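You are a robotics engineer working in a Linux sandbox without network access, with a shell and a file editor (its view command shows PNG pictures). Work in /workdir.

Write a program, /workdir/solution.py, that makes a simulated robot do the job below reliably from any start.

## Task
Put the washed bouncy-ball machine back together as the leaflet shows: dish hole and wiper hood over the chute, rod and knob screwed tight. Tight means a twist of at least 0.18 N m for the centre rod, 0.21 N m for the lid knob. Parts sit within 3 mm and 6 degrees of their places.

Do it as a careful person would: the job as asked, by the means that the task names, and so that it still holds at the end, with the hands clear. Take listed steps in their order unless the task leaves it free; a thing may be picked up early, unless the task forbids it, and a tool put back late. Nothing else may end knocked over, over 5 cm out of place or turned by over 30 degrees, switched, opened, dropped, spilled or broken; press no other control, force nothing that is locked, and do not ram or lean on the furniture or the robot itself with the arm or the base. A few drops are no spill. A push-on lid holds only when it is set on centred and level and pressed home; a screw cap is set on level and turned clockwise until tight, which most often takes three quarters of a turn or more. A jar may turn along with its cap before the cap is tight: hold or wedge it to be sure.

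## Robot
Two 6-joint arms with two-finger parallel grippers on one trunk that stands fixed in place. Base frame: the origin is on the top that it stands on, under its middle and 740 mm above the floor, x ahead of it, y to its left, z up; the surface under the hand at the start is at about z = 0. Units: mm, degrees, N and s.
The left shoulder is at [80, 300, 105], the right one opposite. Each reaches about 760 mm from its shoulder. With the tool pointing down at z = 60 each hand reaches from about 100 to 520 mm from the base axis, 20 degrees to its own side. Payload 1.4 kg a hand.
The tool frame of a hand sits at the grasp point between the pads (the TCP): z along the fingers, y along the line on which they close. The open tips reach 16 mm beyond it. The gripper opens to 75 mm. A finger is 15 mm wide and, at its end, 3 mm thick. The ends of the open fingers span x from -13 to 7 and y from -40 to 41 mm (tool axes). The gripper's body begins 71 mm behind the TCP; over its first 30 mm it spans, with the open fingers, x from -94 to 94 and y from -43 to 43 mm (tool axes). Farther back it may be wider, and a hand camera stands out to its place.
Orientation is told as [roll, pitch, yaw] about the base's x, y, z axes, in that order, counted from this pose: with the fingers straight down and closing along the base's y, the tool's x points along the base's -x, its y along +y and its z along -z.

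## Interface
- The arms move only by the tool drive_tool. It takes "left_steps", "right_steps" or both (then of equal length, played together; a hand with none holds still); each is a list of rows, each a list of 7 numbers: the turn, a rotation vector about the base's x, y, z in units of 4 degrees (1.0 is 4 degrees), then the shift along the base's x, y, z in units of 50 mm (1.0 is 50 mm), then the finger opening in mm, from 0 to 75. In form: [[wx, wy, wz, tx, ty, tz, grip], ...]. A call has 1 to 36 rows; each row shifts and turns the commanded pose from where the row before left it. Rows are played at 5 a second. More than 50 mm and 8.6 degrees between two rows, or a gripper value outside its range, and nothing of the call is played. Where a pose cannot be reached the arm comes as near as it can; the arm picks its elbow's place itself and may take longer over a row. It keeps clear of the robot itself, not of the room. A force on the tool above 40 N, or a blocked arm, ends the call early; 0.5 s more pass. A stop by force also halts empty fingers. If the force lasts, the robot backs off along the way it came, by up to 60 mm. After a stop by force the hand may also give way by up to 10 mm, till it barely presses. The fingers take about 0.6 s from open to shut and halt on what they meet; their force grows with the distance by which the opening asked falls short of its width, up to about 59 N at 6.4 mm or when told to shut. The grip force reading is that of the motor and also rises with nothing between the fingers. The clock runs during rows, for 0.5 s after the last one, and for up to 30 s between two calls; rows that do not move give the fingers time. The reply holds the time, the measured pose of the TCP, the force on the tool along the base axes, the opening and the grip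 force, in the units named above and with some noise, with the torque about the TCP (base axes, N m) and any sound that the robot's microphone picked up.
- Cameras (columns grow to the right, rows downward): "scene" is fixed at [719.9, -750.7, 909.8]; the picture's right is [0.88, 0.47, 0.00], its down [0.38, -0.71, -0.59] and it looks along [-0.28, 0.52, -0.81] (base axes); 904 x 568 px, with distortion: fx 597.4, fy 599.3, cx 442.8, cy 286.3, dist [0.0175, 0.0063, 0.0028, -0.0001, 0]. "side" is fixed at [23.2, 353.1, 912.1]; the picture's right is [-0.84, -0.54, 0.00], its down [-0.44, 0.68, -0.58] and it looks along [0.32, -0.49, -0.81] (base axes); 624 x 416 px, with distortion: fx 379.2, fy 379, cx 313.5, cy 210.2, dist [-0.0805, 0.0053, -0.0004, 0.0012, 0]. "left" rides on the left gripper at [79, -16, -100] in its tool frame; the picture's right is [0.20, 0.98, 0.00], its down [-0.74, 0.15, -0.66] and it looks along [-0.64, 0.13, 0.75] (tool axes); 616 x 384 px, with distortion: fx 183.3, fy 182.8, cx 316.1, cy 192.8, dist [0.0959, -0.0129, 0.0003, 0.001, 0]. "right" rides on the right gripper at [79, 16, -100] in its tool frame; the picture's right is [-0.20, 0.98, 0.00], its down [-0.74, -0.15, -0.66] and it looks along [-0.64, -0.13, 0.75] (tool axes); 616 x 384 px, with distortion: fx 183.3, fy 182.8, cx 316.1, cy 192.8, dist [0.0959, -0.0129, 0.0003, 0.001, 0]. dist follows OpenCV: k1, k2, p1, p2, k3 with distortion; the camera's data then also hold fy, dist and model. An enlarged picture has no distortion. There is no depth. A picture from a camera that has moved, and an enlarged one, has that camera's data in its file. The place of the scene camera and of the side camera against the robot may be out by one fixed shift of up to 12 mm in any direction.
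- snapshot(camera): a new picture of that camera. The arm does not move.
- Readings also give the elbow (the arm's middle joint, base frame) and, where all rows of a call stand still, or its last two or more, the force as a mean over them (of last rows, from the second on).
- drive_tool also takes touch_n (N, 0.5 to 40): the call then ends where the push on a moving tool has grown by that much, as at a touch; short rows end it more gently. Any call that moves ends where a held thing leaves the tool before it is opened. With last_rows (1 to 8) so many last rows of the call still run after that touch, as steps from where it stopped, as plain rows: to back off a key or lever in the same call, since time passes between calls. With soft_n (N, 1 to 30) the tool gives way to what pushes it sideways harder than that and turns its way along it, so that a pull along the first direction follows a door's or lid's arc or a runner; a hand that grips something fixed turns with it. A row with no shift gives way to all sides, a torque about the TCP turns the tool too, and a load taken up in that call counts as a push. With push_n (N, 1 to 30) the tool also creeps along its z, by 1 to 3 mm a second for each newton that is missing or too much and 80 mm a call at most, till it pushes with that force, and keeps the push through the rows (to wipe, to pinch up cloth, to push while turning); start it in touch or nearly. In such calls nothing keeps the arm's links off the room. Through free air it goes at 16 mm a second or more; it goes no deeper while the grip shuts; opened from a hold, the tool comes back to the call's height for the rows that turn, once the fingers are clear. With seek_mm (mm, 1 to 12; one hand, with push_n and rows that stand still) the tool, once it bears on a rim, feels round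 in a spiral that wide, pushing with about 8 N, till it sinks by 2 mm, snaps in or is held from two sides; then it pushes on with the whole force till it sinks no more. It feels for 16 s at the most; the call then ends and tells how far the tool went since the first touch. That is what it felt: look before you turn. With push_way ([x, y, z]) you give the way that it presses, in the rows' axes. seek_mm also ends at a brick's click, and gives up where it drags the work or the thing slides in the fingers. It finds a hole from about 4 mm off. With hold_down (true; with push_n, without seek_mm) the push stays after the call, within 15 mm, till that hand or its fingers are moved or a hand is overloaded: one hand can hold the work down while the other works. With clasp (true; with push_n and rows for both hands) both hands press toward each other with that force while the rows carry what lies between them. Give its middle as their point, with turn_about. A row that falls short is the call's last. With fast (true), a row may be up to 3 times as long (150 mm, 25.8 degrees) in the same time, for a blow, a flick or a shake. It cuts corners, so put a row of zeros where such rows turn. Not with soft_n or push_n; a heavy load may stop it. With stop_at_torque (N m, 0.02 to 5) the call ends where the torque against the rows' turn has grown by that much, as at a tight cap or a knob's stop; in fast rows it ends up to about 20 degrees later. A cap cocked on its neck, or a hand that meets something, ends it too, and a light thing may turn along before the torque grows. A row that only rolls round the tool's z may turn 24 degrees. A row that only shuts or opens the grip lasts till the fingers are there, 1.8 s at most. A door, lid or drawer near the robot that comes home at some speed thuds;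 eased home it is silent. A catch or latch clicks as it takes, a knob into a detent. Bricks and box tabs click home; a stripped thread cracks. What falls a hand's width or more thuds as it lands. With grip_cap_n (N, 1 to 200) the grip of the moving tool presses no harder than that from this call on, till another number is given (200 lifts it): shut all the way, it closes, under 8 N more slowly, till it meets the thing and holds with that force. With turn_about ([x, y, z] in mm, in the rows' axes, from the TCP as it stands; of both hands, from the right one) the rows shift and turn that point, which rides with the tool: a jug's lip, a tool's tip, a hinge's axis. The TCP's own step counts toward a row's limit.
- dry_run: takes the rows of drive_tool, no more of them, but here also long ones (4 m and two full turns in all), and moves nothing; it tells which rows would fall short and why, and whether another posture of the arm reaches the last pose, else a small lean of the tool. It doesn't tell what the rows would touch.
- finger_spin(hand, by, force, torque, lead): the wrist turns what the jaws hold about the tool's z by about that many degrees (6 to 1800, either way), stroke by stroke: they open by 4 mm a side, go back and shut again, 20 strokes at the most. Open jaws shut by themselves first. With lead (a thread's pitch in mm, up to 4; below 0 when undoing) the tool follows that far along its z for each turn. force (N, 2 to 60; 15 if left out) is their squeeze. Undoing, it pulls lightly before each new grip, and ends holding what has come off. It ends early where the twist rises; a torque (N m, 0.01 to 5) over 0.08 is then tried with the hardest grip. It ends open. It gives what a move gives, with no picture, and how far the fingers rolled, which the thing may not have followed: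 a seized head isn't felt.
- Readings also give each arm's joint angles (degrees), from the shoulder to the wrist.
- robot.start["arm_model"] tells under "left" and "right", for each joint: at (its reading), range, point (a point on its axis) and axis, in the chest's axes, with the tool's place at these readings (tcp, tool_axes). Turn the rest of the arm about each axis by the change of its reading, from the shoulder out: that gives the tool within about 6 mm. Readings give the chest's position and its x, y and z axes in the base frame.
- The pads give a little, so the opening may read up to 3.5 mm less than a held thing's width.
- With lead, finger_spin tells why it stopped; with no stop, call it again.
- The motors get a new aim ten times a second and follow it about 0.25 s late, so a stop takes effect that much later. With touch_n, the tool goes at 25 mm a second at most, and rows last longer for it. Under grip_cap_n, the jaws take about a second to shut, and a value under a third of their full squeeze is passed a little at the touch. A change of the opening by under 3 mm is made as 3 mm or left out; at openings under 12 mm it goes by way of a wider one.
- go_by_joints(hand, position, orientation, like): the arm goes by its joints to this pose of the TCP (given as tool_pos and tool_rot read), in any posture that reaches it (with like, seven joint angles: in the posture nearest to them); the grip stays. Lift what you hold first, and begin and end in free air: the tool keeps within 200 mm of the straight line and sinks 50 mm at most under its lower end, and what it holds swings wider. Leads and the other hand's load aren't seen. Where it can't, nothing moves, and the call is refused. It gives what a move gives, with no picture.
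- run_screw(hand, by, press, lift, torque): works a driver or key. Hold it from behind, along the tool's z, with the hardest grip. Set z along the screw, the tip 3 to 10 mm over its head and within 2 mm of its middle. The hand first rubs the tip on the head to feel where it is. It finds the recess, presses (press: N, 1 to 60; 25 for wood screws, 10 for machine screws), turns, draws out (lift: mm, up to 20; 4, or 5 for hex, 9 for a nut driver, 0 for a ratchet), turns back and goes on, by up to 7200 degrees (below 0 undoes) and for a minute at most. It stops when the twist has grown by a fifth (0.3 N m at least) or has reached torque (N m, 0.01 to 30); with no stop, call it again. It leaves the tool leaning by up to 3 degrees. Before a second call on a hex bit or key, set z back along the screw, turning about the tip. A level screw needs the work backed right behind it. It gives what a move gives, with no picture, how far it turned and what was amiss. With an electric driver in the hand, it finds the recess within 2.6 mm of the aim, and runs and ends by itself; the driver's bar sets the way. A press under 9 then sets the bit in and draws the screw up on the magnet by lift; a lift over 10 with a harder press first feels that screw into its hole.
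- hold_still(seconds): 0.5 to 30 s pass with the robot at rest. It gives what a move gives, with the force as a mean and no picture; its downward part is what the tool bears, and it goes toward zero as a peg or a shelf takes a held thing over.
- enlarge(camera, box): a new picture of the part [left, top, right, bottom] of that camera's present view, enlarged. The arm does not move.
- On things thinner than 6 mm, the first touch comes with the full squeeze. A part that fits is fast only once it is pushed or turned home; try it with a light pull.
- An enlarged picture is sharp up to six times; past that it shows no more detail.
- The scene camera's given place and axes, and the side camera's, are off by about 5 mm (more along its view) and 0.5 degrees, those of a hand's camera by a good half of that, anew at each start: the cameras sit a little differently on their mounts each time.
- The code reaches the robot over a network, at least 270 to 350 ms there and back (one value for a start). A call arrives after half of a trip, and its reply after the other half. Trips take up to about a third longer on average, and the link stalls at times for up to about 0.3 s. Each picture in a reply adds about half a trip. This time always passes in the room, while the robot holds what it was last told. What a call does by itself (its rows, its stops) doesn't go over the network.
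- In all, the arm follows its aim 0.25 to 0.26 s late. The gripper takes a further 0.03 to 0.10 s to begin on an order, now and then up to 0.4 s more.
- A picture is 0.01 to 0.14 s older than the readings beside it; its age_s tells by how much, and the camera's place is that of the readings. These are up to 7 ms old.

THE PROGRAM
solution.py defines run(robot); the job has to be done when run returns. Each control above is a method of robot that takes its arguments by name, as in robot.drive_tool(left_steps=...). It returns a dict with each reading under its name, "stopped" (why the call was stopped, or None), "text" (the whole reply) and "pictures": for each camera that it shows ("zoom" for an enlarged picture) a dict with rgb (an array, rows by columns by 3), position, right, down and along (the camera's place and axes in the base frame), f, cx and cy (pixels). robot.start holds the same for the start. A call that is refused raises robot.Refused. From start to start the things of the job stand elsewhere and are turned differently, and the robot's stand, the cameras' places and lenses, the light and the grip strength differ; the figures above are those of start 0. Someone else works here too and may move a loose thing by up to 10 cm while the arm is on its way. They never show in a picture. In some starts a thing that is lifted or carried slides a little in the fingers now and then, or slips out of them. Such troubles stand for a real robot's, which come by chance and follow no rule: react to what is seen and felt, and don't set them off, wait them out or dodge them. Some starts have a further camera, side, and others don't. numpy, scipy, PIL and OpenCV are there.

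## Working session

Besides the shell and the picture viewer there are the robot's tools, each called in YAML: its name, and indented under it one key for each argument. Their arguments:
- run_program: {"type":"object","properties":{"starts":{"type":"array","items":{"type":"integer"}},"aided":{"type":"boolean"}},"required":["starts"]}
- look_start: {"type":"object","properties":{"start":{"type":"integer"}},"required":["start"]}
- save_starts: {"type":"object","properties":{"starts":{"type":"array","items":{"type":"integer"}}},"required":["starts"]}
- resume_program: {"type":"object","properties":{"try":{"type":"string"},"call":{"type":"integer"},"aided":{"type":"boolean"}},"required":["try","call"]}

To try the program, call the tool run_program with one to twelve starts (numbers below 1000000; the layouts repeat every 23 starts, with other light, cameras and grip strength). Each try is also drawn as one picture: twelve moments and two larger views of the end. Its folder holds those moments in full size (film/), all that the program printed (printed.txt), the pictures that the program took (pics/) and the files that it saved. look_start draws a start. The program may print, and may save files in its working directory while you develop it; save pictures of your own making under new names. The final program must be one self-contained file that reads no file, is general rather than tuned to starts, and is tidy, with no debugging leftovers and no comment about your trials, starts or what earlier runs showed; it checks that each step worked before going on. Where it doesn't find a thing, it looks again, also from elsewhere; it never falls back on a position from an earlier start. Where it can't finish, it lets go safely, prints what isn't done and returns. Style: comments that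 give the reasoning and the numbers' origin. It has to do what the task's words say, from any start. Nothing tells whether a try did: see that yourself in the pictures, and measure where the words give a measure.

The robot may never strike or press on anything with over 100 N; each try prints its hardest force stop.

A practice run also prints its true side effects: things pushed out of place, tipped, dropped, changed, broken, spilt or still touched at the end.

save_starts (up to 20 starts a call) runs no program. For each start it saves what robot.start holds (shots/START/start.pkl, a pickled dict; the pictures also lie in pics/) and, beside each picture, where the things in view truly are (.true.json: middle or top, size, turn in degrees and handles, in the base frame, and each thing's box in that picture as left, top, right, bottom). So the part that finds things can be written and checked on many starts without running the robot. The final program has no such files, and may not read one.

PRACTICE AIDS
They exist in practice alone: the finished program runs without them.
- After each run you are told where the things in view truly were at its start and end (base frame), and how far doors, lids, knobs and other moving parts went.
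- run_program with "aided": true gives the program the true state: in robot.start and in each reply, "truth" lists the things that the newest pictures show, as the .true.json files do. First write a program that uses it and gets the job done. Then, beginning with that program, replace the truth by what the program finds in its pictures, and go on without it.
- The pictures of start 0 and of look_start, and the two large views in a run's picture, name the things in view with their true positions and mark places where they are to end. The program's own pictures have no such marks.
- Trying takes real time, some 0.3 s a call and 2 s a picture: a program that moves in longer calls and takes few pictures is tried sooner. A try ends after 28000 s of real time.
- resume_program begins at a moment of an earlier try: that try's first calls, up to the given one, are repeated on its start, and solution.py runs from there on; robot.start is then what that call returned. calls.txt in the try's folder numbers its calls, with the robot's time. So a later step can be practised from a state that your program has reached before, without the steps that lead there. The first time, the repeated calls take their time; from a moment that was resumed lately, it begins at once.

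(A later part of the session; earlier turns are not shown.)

```bash
cd /workdir; cat src/d_parts.py src/h_plan.py
```

```text
# ---------------------------------------------------------------- the machine's parts
# Sizes in mm, measured by fitting these outlines to enlarged pictures. Every part has its
# origin on the post's axis or in its own middle, level with its underside, and its front at -y.

def both(make):
    return [make(1), make(-1)]


def make_foot():
    # The plate's edges are rounded, so they show 0.6 mm inside its 140 x 156 x 12.
    solids = [box(-69.4, 69.4, -85.4, 69.4, 0.6, 11.4)]
    for sx in (1, -1):  # four tapered pegs, which go inside the body's corners
        solids += both(lambda sy: Hull([(sx * x, sy * y, z) for z, ends in (
            (12, (40.1, 52.1)), (18, (40.1, 52.1)), (24, (42.6, 49.6))) for x in ends for y in ends]))
    fence = lambda at, out, top: [(at, 12), (at + 3 * out, 12), (at + 3 * out, top), (at + 2.1 * out, top)]
    solids += both(lambda s: prism("y", fence(28.6 * s, s, 19), 11.4, 46.6))  # the cup's frame
    solids += both(lambda s: prism("x", fence(29 + 14.6 * s, s, 19), -31.6, 31.6))
    solids += both(lambda s: prism("y", fence(19.6 * s, s, 19), -48, -16))  # the chute's rails and stops
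    solids += both(lambda s: prism("x", fence(-44.6 + 32.5 * s, s, 19), -16, 16))
    return Shape(solids + make_post().solids)


def make_post():
    square = ((4.5, 141.5), (4.5, 149.4), (3.4, 153))
    return Shape([Lathe([(0, 12), (7, 12), (7, 139.8), (6.3, 141.5), (0, 141.5)]),
                  Hull([(x * w, y * w, z) for x in (1, -1) for y in (1, -1) for w, z in square]),
                  Lathe([(0, 153), (3, 153), (3, 163), (1.8, 164), (0, 164)])])


def make_cup():
    # Its walls meet in seams, which would pass for the outline of a cup that is farther off.
    x, y = 27.95, 13.9
    seams = [line(*ends) for s in (1, -1) for ends in (
        [(-x, s * y, 3), (x, s * y, 3)], [(s * x, -y, 3), (s * x, y, 3)],
        [(25.15, s * y, 3), (25.15, s * y, 35.8)], [(-25.15, s * y, 3), (-25.15, s * y, 35.8)])]
    return Shape(both(lambda s: box(x * s, 25.15 * s, -y, y, 0, 35.8)) + both(lambda s: box(-x, x, y * s, 11.1 * s, 0, 35.8))
                 + [box(-x, x, -y, y, 0, 3)], seams)


def make_chute():
    cheek = [(-32, 0), (32, 0), (32, 33), (-12.1, 33), (-32, 17.2)]
    return Shape(both(lambda s: prism("x", cheek, 19 * s, 16 * s))
                 + [prism("x", [(-32, 0), (32, 0), (32, 22), (-32, 3.2)], -16, 16), box(-16, 16, -32, -29.5, 0, 16.8)])


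def make_body():
    a, b = 56, 52.6
    slot = lambda s: [(a * s, 43.8), (26 * s, 43.8), (26 * s, 95), (28 * s, 100), (a * s, 100)]
    door = lambda s: [(a * s, 43.8), (20.2 * s, 43.8), (20.2 * s, 4), (22.2 * s, 0), (a * s, 0)]
    return Shape(both(lambda s: box(a * s, b * s, -a, a, 0, 100))
                 + [box(-a, a, b, a, 0, 100), box(-30, 30, -a, -b, 36, 43.8)]
                 + both(lambda s: prism("y", slot(s), -a, -b)) + both(lambda s: prism("y", door(s), -a, -b)))


def make_mechanism():
    back = [(5.3, 0), (7.5, 0), (7.5, 53.9), (3.4, 53.9), (3.4, 5)]
    return Shape([box(-31, 31, -4.6, -1.1, 0, 53.9), box(-25.4, 25.4, -1.1, 3.4, 0.5, 53.9), prism("x", back, -31, 31),
                  box(-19.2, 19.2, -18.7, -13.8, 23, 30.6), box(-13.7, 13.7, -4.66, -4.6, 45.8, 49.6)]
                 + both(lambda s: box(16.1 * s, 24.9 * s, 7.5, 20, 0, 43.5)))


def make_dish():
    wall = [(52.4, 10.8), (61.5, 10.8), (61.5, 38), (59.2, 38), (58.5, 33), (58.5, 23.5), (52.4, 23.5)]
    return Shape([box(-62, 62, -62, 62, 7.3, 10.8), box(-51, 51, -51, 51, 0, 7.3), Lathe(wall)],
                 [ring(7.5, 10.8), ring(14.4, 10.8, (0, -33))])


def make_wheel():
    return Shape([Lathe([(7.4, 0), (51.3, 0), (51.3, 12.1), (14, 12.1), (14, 23.8), (7.4, 23.8)])],
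                 [ring(14.3, 12.1, at) for at in ((33, 0), (0, 33), (-33, 0))])


def make_wiper():
    hood = [(x * s, y) for s in (1, -1) for x, y in ((13, -13), (22, -20), (22, -44.2), (11.8, -49.2))]
    return Shape(both(lambda s: box(13 * s, 4.8 * s, -13, 13, 11, 23)) + both(lambda s: box(-13, 13, 13 * s, 4.8 * s, 11, 23))
                 + [prism("z", hood, 11, 13.8), box(-7.9, 7.9, 13, 40, 11, 13.8), box(-1.9, 1.9, 20, 39, 0, 11)]
                 + both(lambda s: box(18 * s, 22 * s, -43, -21, 0, 11)))


@functools.lru_cache(None)
def make_fingers(width):
    """Both fingers in the tool's frame. Sections: z, front x, back x, inner y, outer y."""
    cuts = ((16, 6.9, -3, -0.37, 2.97), (7, 7.1, -12, 0, 4.5), (-11.4, 7.35, -28.3, 0.71, 7.58),
            (-36, 7.47, -49.9, 2.4, 17.7), (-71, 7.5, -90, 3, 30))
    corners = lambda cuts, s: [(x, s * (y + width / 2), z) for z, *ends in cuts for x in ends[:2] for y in ends[2:]]
    shape = Shape([Hull(corners(part, s)) for part in (cuts[:3], cuts[2:]) for s in (1, -1)])
    exact = shape.pts[:, 2] > -34  # farther back the outline is only good enough to tell what it hides
    shape.pts, shape.tan = shape.pts[exact], shape.tan[exact]
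    return shape


SHAPES = {
    "foot": make_foot(), "cup": make_cup(), "chute": make_chute(), "body": make_body(),
    "mechanism": make_mechanism(), "dish": make_dish(), "wheel": make_wheel(), "wiper": make_wiper(),
    "rod": Shape([Lathe([(0, 0), (12.87, 0), (12.87, 16), (3.97, 19.3), (3.97, 113), (2.9, 115), (0, 115)])]),
    "globe": Shape([Lathe([(54.3, 0), (56.9, 0), (56.9, 100), (54.3, 100)])], clear=True),
    "lid": Shape([Lathe([(4.5, 0), (61.5, 0), (61.5, 9.5), (18, 19), (18, 30.7), (16.5, 32), (4.5, 32)])]),
    "knob": Shape([Lathe([(0, 0), (11, 0), (11, 3.8), (14.7, 3.8), (15.75, 5.1), (15.75, 17), (13.9, 19.2), (0, 19.2)])]),
    # Things to keep clear of. The leaflet is an A3 card that leans back by 30 degrees.
    "leaflet": Shape([prism("x", [(-96.9, 1.8), (-96, 1.3), (51.5, 259.4), (50.6, 259.9)], -210.4, 210.4)]),
    "jar": Shape([Lathe([(0, 0), (44.5, 0), (44.5, 110), (46.7, 110), (46.7, 121.6), (0, 121.6)])]),
}
WALL = Shape([box(-1500, 1500, 115, 400, 0, 900)])  # in the leaflet's frame: it stands at the back of the table


# ---------------------------------------------------------------- grasps

LIFT = 40  # mm that a hand goes straight up or down next to a part


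class Grasp:
    """The tool's pose in a part's frame, closing on a level line and leaning about that line."""

    def __init__(self, x, y, low, bearing, width, cost, lean, top):
        R = turn(UP * (bearing - 90)) @ turn([0, -lean, 0]) @ TOOL_DOWN
        tip = min(R[2] @ (7, 0, 16), R[2] @ (-3, 0, 16))
        self.T = pose(R, (x - 9 * R[0, 2], y - 9 * R[1, 2], low - tip))
        self.low, self.width, self.lean, self.cost = low, width, lean, cost + abs(lean - 5) / 30
        self.wide, self.loose = min(75.0, width + 18), max(13.0, width + 7)
        # The empty hand comes and goes from above, but from the side where the part stands far above it.
        self.away = UP * LIFT if top - low < 30 else UP * 20 - 45 * unit(R[:, 2] * [1, 1, 0])

    def off(self, share):
        return shifted(self.T, self.away * share)

    def from_below(self, top):
        """The same grasp at the other end of a tube."""
        twin, over = copy.copy(self), pose(turn([0, 180, 0]), top * UP)
        twin.T, twin.away, twin.lean = over @ self.T, over[:3, :3] @ self.away, 180 - self.lean
        return twin


def headroom(T, tool):
    """Beside a part that lies on its side, the hand would come along the table; so it starts that much
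    higher, unless one finger has to go under a wall."""
    return 25 * (1 - T[2, 2]) * (np.abs(tool[..., 2, 1]) < 0.5)


class Part:
    """seat: its place in the foot's frame. fold: in how many ways round it fits. weight: in N.

    over: the height above the seat at which it clears the machine. gates: the heights at which it
    enters a narrow place on the way down. sites: where the fingers may close, as (x, y, height of
    the fingertips, bearing of the closing line, width, cost). A screw's seat is where its thread
    begins; thread is how far it goes down from there, and tight the twist (N m) that it needs.
    """

    def __init__(self, name, seat, fold, weight, over, gates, sites, thread=0.0, tight=None):
        self.name, self.shape, self.seat, self.fold, self.weight = name, SHAPES[name], flat(*seat), fold, weight
        self.over, self.gates, self.sites, self.thread, self.tight = over, gates, sites, thread, tight
        self.turns = np.array([flat(0, 0, 0, 360 * k / fold) for k in range(fold)])

    def grasps(self):
        """Those that the open hand can reach without touching the part."""
        flips = (0,) if self.fold % 2 == 0 and all(s[:2] == (0, 0) for s in self.sites) else (0, 180)
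        grasps = [Grasp(x, y, low, bearing + flip, width, cost, lean, self.shape.high[2])
                  for x, y, low, bearing, width, cost in self.sites
                  for flip in flips for lean in (-84, -30, -20, -10, 0, 10, 20, 28, 36, 44, 52, 60, 68, 76, 84)]
        if self.name in ("body", "globe"):  # in case they fall over, for they are too wide to be taken from outside
            grasps += [g.from_below(self.shape.high[2]) for g in grasps if g.lean > 30]
        way = lambda g: np.array([g.off(share) for share in (0, 0.2, 0.5, 1)])
        return [g for g in grasps if min(gap_to(self.shape, np.eye(4), carried(way(g), hand_balls(side, g.loose + 2)), 3).min()
                                         for side in SIDES) > 0.5]

    @functools.lru_cache(None)
    def tools(self, sweep):
        """For each grasp and way round, the tool's poses: four for lifting, then as it turns and comes from afar."""
        way = [flat(0, 0, 0, -a) for a in (0, 0, 0, 0, *range(sweep, 0, -25))]
        return self.turns[:, None] @ np.array([[step @ g.T for step in way] + [g.off(1)] for g in self.grasps])[:, None]


def round_sites(radius, low, width, count, cost=0.0):
    angles = np.arange(count) * (360 if radius else 180) / count
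    return [(radius * np.cos(np.radians(a)), radius * np.sin(np.radians(a)), low, a, width, cost) for a in angles]


ROUND = 24  # a round part is tried every 15 degrees
PITCH = 1.0  # mm that the M6 threads go down in a turn
FIRST_TURN = 30  # degrees by which a screw is turned into its thread before it is let go
PARTS = {part.name: part for part in (
    Part("foot", (0, 0, 0), 1, 8.0, LIFT, (), round_sites(0, 105, 14, 12) + round_sites(0, 75, 14, 12, 0.5)),
    Part("cup", (0, 29, 12), 2, 0.2, 30, (7,),
         [(0, 0, 17, 0, 56, 0), (0, 0, 24, 0, 56, 0.3), (0, 6, 24, 0, 56, 0.6), (0, 12.5, 25, 90, 2.8, 1),
          (0, 0, 22, 90, 27.8, 0), (17, 0, 22, 90, 27.8, 0.6), (-17, 0, 22, 90, 27.8, 0.6)]),
    Part("chute", (0, -44.6, 12), 1, 0.6, 30, (7,),
         [(0, 5, 12, 0, 38, 0), (0, 0, 21, 0, 38, 0.3), (0, -10, 17, 0, 38, 0.6), (0, -30.75, 8, 90, 2.5, 2),
          (0, 0, 6, 90, 64, 1)]),
    Part("body", (0, 0, 12), 1, 3.0, 168, (33, 12),
         both(lambda s: (54.3 * s, 0, 76, 0, 3.4, 0)) + [(0, 54.3, 76, 90, 3.4, 0)]
         + both(lambda s: (54.3 * s, 25, 82, 0, 3.4, 1.5)) + both(lambda s: (54.3 * s, -25, 82, 0, 3.4, 1.5))),
    Part("mechanism", (0, -55.5, 56), 1, 1.7, 80, (56,),
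         [(0, 1.45, 45.5, 90, 12.1, 0.5), (0, 1.45, 39, 90, 12.1, 0), (0, 1.45, 24, 0, 62, 2)]),
    # At the dish's front a fingertip could dip into the hole.
    Part("dish", (0, 0, 105), 1, 1.4, 85, (59, 7), [site for site in round_sites(57, 13, 9.1, 16) if site[3] != 270]),
    Part("wheel", (0, 0, 116), 1, 0.8, 72, (48, 13), round_sites(0, 14, 28, 12)),
    Part("wiper", (0, 0, 130), 1, 0.2, 50, (23, 12),
         [(0, 0, 11, 0, 26, 0), (0, 0, 15, 0, 26, 0.5), (0, 0, 15.5, 90, 26, 1.5), (0, -32, 4, 0, 44, 1.5)]),
    Part("rod", (0, 0, 159.5), ROUND, 0.9, 34, (4.5,),
         [(0, 0, 5, 0, 26, 0), (0, 0, 25, 0, 8, 0.5), (0, 0, 45, 0, 8, 1), (0, 0, 70, 0, 8, 1.5)], 6.5, 0.18),
    Part("globe", (0, 0, 131), ROUND, 1.1, 152, (12,), [(55, 0, 82, 0, 4, 0), (55, 0, 87, 0, 4, 1.5), (55, 0, 91, 0, 4, 3)]),
    Part("lid", (0, 0, 224), ROUND, 1.0, 64, (44, 6), [(0, 0, 20.5, 0, 36, 0)]),
    Part("knob", (0, 0, 260), ROUND, 0.5, 36, (8,), [(0, 0, 7, 0, 31.4, 0)], 4, 0.21),
)}


class Stand:
    """A part standing at T: what each grasp costs there, with the hand going straight up by lift
    and turning clockwise by sweep. space(side, opening) gives the room to move in."""

    def __init__(self, part, T, linkages, space, lift=LIFT, sweep=0, opening="wide"):
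        self.part, self.T, self.space, self.opening, self.checked = part, T, space, opening, {}
        tools, self.q, self.bound = T @ part.tools(sweep), {}, {}
        tools[:, :, :4, 2, 3] += np.linspace(0, lift, 4)
        tools[:, :, -1, 2, 3] += headroom(T, tools[:, :, -1])
        for side in SIDES:
            self.q[side], room = linkages[side].joints(tools)
            room = room.min(-1)
            self.bound[side] = np.where(room > 4, np.maximum(0, 14 - room) / 4, np.inf)

    def least(self, side):
        return self.bound[side].min(1)

    def best(self, side, g):
        """(cost, way round) of a grasp, once the room it needs has been checked."""
        if (side, g) not in self.checked:
            best, space = (np.inf, 0), self.space(side, getattr(self.part.grasps[g], self.opening))
            for k in np.argsort(self.bound[side][g]):
                if self.bound[side][g, k] >= best[0] - 0.2:
                    break
                gap = space.gap(self.q[side][g, k], 12).min()
                if gap > 1:
                    best = min(best, (self.bound[side][g, k] + max(0, 9 - gap) / 4 + max(0, 3.5 - gap), k))
            self.checked[side, g] = best
        return self.checked[side, g]

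    def costs(self):
        return {side: np.array([self.best(side, g)[0] for g in range(len(self.part.grasps))]) for side in SIDES}

    def choose(self, before, limit=np.inf):
        """The cheapest (cost, side, grasp) here, given what each grasp has cost before."""
        best = None
        for bound, side, g in sorted((c, side, g) for side in SIDES for g, c in enumerate(before[side] + self.least(side))):
            if bound >= limit:
                break
            cost = before[side][g] + self.best(side, g)[0]
            if cost < limit:
                limit, best = cost, (cost, side, g)
        return best

    def place(self, side, g):
        """The turn of the part under which that grasp is best."""
        return self.part.turns[self.best(side, g)[1]]


class Leg:
    """One carry: the arm, the grasp, how the part is turned for it at either end, and the spot on the
    table where it goes (None for its seat). With a sweep, it is the turning of a screw in such strokes."""

    def __init__(self, part, cost, side, g, take, put=None, spot=None, sweep=0):
        self.part, self.side, self.g, self.take, self.put, self.spot = part, side, g, take, put, spot
        self.name, self.grasp, self.cost, self.sweep = part.name, part.grasps[g], cost, sweep
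```

```bash
cd /workdir; cp -r src /tmp/src_bak_ctx14; cat tlog2.py | head -30; python3 tlog2.py knob 7 029_154 029_159 029_162 029_151 029_152 029_155 029_157 029_158 029_160 029_161 2>&1 | cut -c1-200 | head -90
```

```text
import sys,re
def show(run,name,tail):
    L=open('runs/%s/log.txt'%run.replace('_','_start')).read().split('\n')
    i=max(k for k,l in enumerate(L) if l.startswith('>> tighten') and name in l)
    j=next((k for k in range(i+1,len(L)) if L[k].startswith('== ')),len(L))
    out=[];cur=''
    for l in L[i:j]:
        m=re.match(r'  #(\d+) t\d+ driv (\w) n(\d+) (\{.*\})? .*M \[(.*?), (.*?), (.*?)\] w (\S+) (.*)',l)
        if m and m[4] and 'stop_at' in m[4]: cur+=' %d%s'%(round(100*float(m[7])),'S' if m[9].strip() else ''); w=m[8]
        if l.startswith(' see') and cur: out.append(cur); cur=''
    if cur: out.append(cur)
    print(run,' '.join(L[i-1].split()[4:15:2]),L[i-1].split()[-2],len(out),'idle',out[0],'...',' |'.join(out[-tail:]))
for a in sys.argv[3:]: show(a,sys.argv[1],int(sys.argv[2]))
029_154 n27 -471.6, F 0.3, M -0.02, w 31 idle  -2 3 -1 2 2 6 ...  26 24 26 47 | -13S | -55S | 2S | -8S | -16S | 23 23 39 33
029_159 n23 -473.6, F 0.4, M 0.01, w 27 idle  1 1 10 2 6 3 2 1 ...  -4S | 34 29 37 26 | -16S | 24 23 30 22 | -7S | -7S | 32 27 36 23
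029_162 n25 -471.1, F -0.6, M 0.0, w 33 idle  6 4 5 2 0 5 ...  -11S | 25 35 37 31 | -15S | -12S | 25 37 37 18 | -11S | -1S
029_151 left 12 68 7 31.4 2.1 65 27 idle  2 3 2 2 5 ...  9 5 7 7 12 | 12 10 15 15 18 | 19 13 28 26 | 23 25 22 17 | 31 27 13 26 | 46 19 10 30 23 | 20 29 14 22
029_152 left 11 60 7 31.4 1.8 90 21 idle  6 2 5 4 5 6 ...  5 6 11 4 10 13 | 9 14 11 17 15 19 | 33 27 20 52 | 18 22 30 26 | 26 28 22 22 | 16 24 33 28 | 18 27 30 25
029_155 left 11 60 7 31.4 1.8 90 31 idle  5 2 4 2 -4 4 ...  -19S | -13S | -14S | -6S | 10S | 34 30 28 31 | 25 48 47 37
029_157 right 11 60 7 31.4 1.8 90 21 idle  0 2 2 1 5 -1 ...  10 11 2 6 5 11 | 12 12 13 25 | 18 14 27 33 | 26 26 19 29 | 18 26 28 25 | 24 13 35 19 | 28 21 33 29
029_158 left 11 60 7 31.4 1.8 90 21 idle  -3 1 2 5 4 9 ...  9 7 9 7 10 6 | 11 16 26 17 21 | 19 23 28 32 | 18 35 24 45 | 21 34 30 30 | 22 29 32 22 | 33 27 34 31
029_160 n25 471.7, F -0.1, M 0.04, w 21 idle  4 4 2 4 4 1 ...  5 0 5 5 14 12 | 17 13 7 21 19 | 17 15 24 24 | 23 30 19 20 | 23 30 27 28 | 24 27 26 18 | 21 27 21 23
029_161 n17 -471.9, F 1.1, M -0.01, w 20 idle  3 -1 0 4 2 5 ...  2 8 5 1 9 7 | 6 13 8 2 9 11 | 2 13 6 4 9 6 | 7 7 6 13 13 21 | 24 35 25 31 | 23 41 19 26 | 32 36 36 32
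```

```bash
cd /workdir; python3 tlog2.py knob 16 029_154 029_159 029_162 029_155 2>&1 | cut -c1-420; python3 tlog2.py rod 9 029_154 029_159 029_162 029_155 029_151 029_152 2>&1 | cut -c1-300; ls runs/029_start154; tail -5 runs/029_start154/printed.txt | cut -c1-300
```

```text
029_154 n27 -471.6, F 0.3, M -0.02, w 31 idle  -2 3 -1 2 2 6 ...  11 15 23 32 24 | 24 44 31 33 | -9S | -7S | -11S | -11S | -9S | -9S | 26 16 37 29 | 26 24 26 47 | -13S | -55S | 2S | -8S | -16S | 23 23 39 33
029_159 n23 -473.6, F 0.4, M 0.01, w 27 idle  1 1 10 2 6 3 2 1 ...  0 9 12 12 13 18 23 28 | 24 21 29 38 | -13S | -7S | -13S | -14S | -11S | -15S | -24S | -4S | 34 29 37 26 | -16S | 24 23 30 22 | -7S | -7S | 32 27 36 23
029_162 n25 -471.1, F -0.6, M 0.0, w 33 idle  6 4 5 2 0 5 ...  -6S | -21S | -12S | -9S | -11S | -15S | -12S | -16S | 13 22 38 26 | -11S | 25 35 37 31 | -15S | -12S | 25 37 37 18 | -11S | -1S
029_155 left 11 60 7 31.4 1.8 90 31 idle  5 2 4 2 -4 4 ...  13 11 12 12 12 14 | 20 28 25 28 | 25 24 28 29 | -17S | -13S | -3S | -13S | -20S | -22S | -19S | -13S | -14S | -6S | 10S | 34 30 28 31 | 25 48 47 37
029_154 right 3 52 5 26 2.8 120 24 idle  5 7 2 0 4 6 2 0 ...  2 3 | 8 7 | 6 5 | 11 6 3 8 6 5 4 4 | 6 7 11 9 5 6 5 6 | 3 9 8 13 23 51 39 | 35 30 42 54 | 37 24 40 46 | 7S
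029_159 n22 -472.5, F 1.3, M -0.02, w 29 idle  6 4 4 5 3 5 3 6 ...  7 7 13 8 49 33 50 35 | -2S | -1S | -4S | -4S | -16S | -9S | 46 53 29 55 | 1S
029_162 right 3 52 5 26 2.5 90 32 idle  0 2 0 6 6 -1 ...  4 8 2 6 6 6 | 0 2 7 0 8 2 | 4 12 9 10 2 7 | 5 11 6 9 7 9 | 4 -3S | 30 52 37 36 | 20 51 34 42 | 22 5S | 30 0S
029_155 n28 -470.9, F -1.1, M 0.05, w 27 idle  4 5 3 1 1 -8 1 -2 ...  3 8 3 3 9 7 0 1 | 7 3 2 6 9 5 6 2 | 10 6 9 6 30 38 49 | -12S | 1S | 1S | -5S | 57 32 60 69 | 60 35 69 49
029_151 left 3 52 5 26 2.9 65 41 idle  5 4 6 4 3 ...  2 9 6 4 -1 | 7 17 2 -1 13 | 1 9 5 1 5 | 6 -4 3 1 6 | 2 4 13 6 8 | 22 49 42 22 | 23 50 50 34 | 29 56 67 34 | 25 51 32 37
029_152 right 3 52 5 26 2.8 120 24 idle  4 2 3 6 2 4 3 5 ...  5 1 | 4 5 | 7 2 | 4 10 4 3 4 8 6 10 | -1 8 11 5 11 10 15 10 | -2 7 8 7 21 39 47 27 | 47 37 42 61 | 2S | 45 26 44 58
calls.txt
film
film.png
lags.pkl
log.txt
o
pics
printed.txt
solution.py
state_0040.pkl
state_0082.pkl
state_0114.pkl
state_0164.pkl
state_0253.pkl
state_0263.pkl
state_0324.pkl
state_0351.pkl
state_0392.pkl
state_0439.pkl
state_0490.pkl
state_0517.pkl
state_0567.pkl
state_0606.pkl
state_0644.pkl
state_0862.pkl
state_0898.pkl
state_0939.pkl
state_0972.pkl
state_1231.pkl
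v
The rod holds a twist of 0.60 N m.
The knob holds a twist of 0.60 N m.
The machine is together, with rod and knob tight.
```

```bash
cd /workdir; cat ed.py; cat mc.py; grep -n "judge(\|refit(\|fitted(" src/*.py *.py | grep -v "^solution" | cut -c1-160
```

```text
def sub(p,*pairs):
    s=open('/workdir/src/'+p+'.py').read()
    for a,b in zip(pairs[::2],pairs[1::2]):
        assert s.count(a)==1,(p,a,s.count(a))
        s=s.replace(a,b)
    open('/workdir/src/'+p+'.py','w').write(s)
def between(p,a,b,new):
    s=open('/workdir/src/'+p+'.py').read(); i=s.index(a); k=s.index(b,i) if b else len(s)
    open('/workdir/src/'+p+'.py','w').write(s[:i]+new+s[k:])
# planner-only Monte Carlo: env S (layouts), N (trials each), W ('foot' | 'part' | 'none'), SEED, MIRROR
exec(open('pt.py').read())
def outline(j,n,T): 
    X=apply(T,SHAPES[n].corners)[:,:2]; X=X[ConvexHull(X).vertices]
    return np.vstack([X+t*(np.roll(X,1,0)-X) for t in np.arange(0,1,.1)])
def clear(j,n,T):
    X=np.c_[outline(j,n,T),np.full(len(outline(j,n,T)),5.)]
    for m,(sh,P,pad) in {**FIXTURES,**j.things([n])}.items():
        if m=='wall': continue
        h=Hull(apply(P,sh.corners)*[1,1,100]-100*UP)
        if h.distance(X).min()<(-3 if m in FIXTURES else 5): return False
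        if Hull(apply(T,SHAPES[n].corners)*[1,1,100]-100*UP).distance(P[None,:3,3])[0]<0: return False
    return X[:,0].min()>10
def setup(S,k,W):
    j=job_at(S); rng=np.random.default_rng([S,k,int(os.environ.get('SEED',0))])
    if k%2 and os.environ.get('MIRROR'):
        for n in j.loose():
            T=j.belief.value[n]; j.belief.value[n]=flat(T[0,3],-T[1,3],0,-yaw_of(T)+(180 if n in('leaflet',) else rng.uniform(-25,25)+180))
        j.note_table()
    n='foot' if W=='foot' else rng.choice(list(PARTS)[1:]); T0=j.belief.pose(n)
    for _ in range(200*(W!='none')):
        a,r=rng.uniform(0,6.283),rng.uniform(50,100); T=shifted(T0,[r*np.cos(a),r*np.sin(a),0])
        if clear(j,n,T): j.belief.value[n]=T; break
    return j,n
def simulate(j):
    txt='';tot=0
    for i in range(45):
        try: leg=j.next_leg()
        except Trouble as e: return txt+' STUCK %s'%e,tot
        if leg is None: return txt,tot
        n,p=leg.name,leg.part
        if leg.sweep: txt+='[%d]'%leg.sweep; j.tight.append(n); continue
        txt+=('' if txt.endswith('>') else ' %s:'%n[:2])+'%s%d'%(leg.side[0],leg.grasp.lean)+('/%.0f'%leg.cost if leg.cost>8 else ''); tot+=leg.cost
        if leg.spot is not None:
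            j.belief.value[n]=leg.spot; txt+='>'
            if n=='foot': txt+='%s'%np.r_[leg.spot[:2,3],yaw_of(leg.spot)].round().astype(int)
        else: j.belief.add(n,raised(p.seat,-p.thread),spread(1,1,1,1),'foot'); j.machine.append(n)
    return txt+' LOOP',tot
if os.environ.get('S'):
  for S in eval(os.environ['S']):
    for k in eval(os.environ.get('N','range(1)')):
        j,n=setup(S,k,os.environ.get('W','foot')); t=time.process_time(); T=j.belief.pose(n)
        txt,tot=simulate(j)
        print('%2d.%d'%(S,k),n[:4],np.r_[T[:2,3],yaw_of(T)].round().astype(int),txt,'=%.0f'%tot,'%.0fs'%(time.process_time()-t),flush=True)
src/f_fit.py:229:    def fitted(self, view, names, wide=True):
src/j_room.py:57:    def judge(self, belief, view, names, wide=True):
src/j_room.py:60:        trial, sights = belief.fitted(view, names, wide)
src/j_room.py:72:    def refit(self, view, names):
src/j_room.py:74:        wide = self.judge(self.belief, view, names)
src/j_room.py:77:        near = self.judge(self.belief, view, names, wide=False)
src/j_room.py:97:        trial, scores, merits = self.refit(view, names)
src/j_room.py:104:            _, second, better = self.judge(shaken, view, names)
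src/j_room.py:109:                trial, scores, _ = self.judge(self.belief, view, names)
src/j_room.py:114:                self.belief = trial if False not in there.values() else self.refit(view, right)[0]
src/jj_find.py:167:        trial, scores, _ = self.judge(belief, view, self.group(name))
src/jj_find.py:276:            trial, scores, _ = self.judge(guess, view, self.machine + [name])
src/k_job.py:420:            trial, scores, _ = self.judge(guess, view, names)
armdata.py:19:        t,s=b.fitted([v],use); good=[x.thing for x in s if x.match>.6 and len(x.pts)>60]
armdata.py:21:        t,s=b.fitted([v],good)
dbg.py:42:def fitted(self, view, names, wide=True):
dbg.py:43:    trial, sights = _fitted(self, view, names, wide)
```

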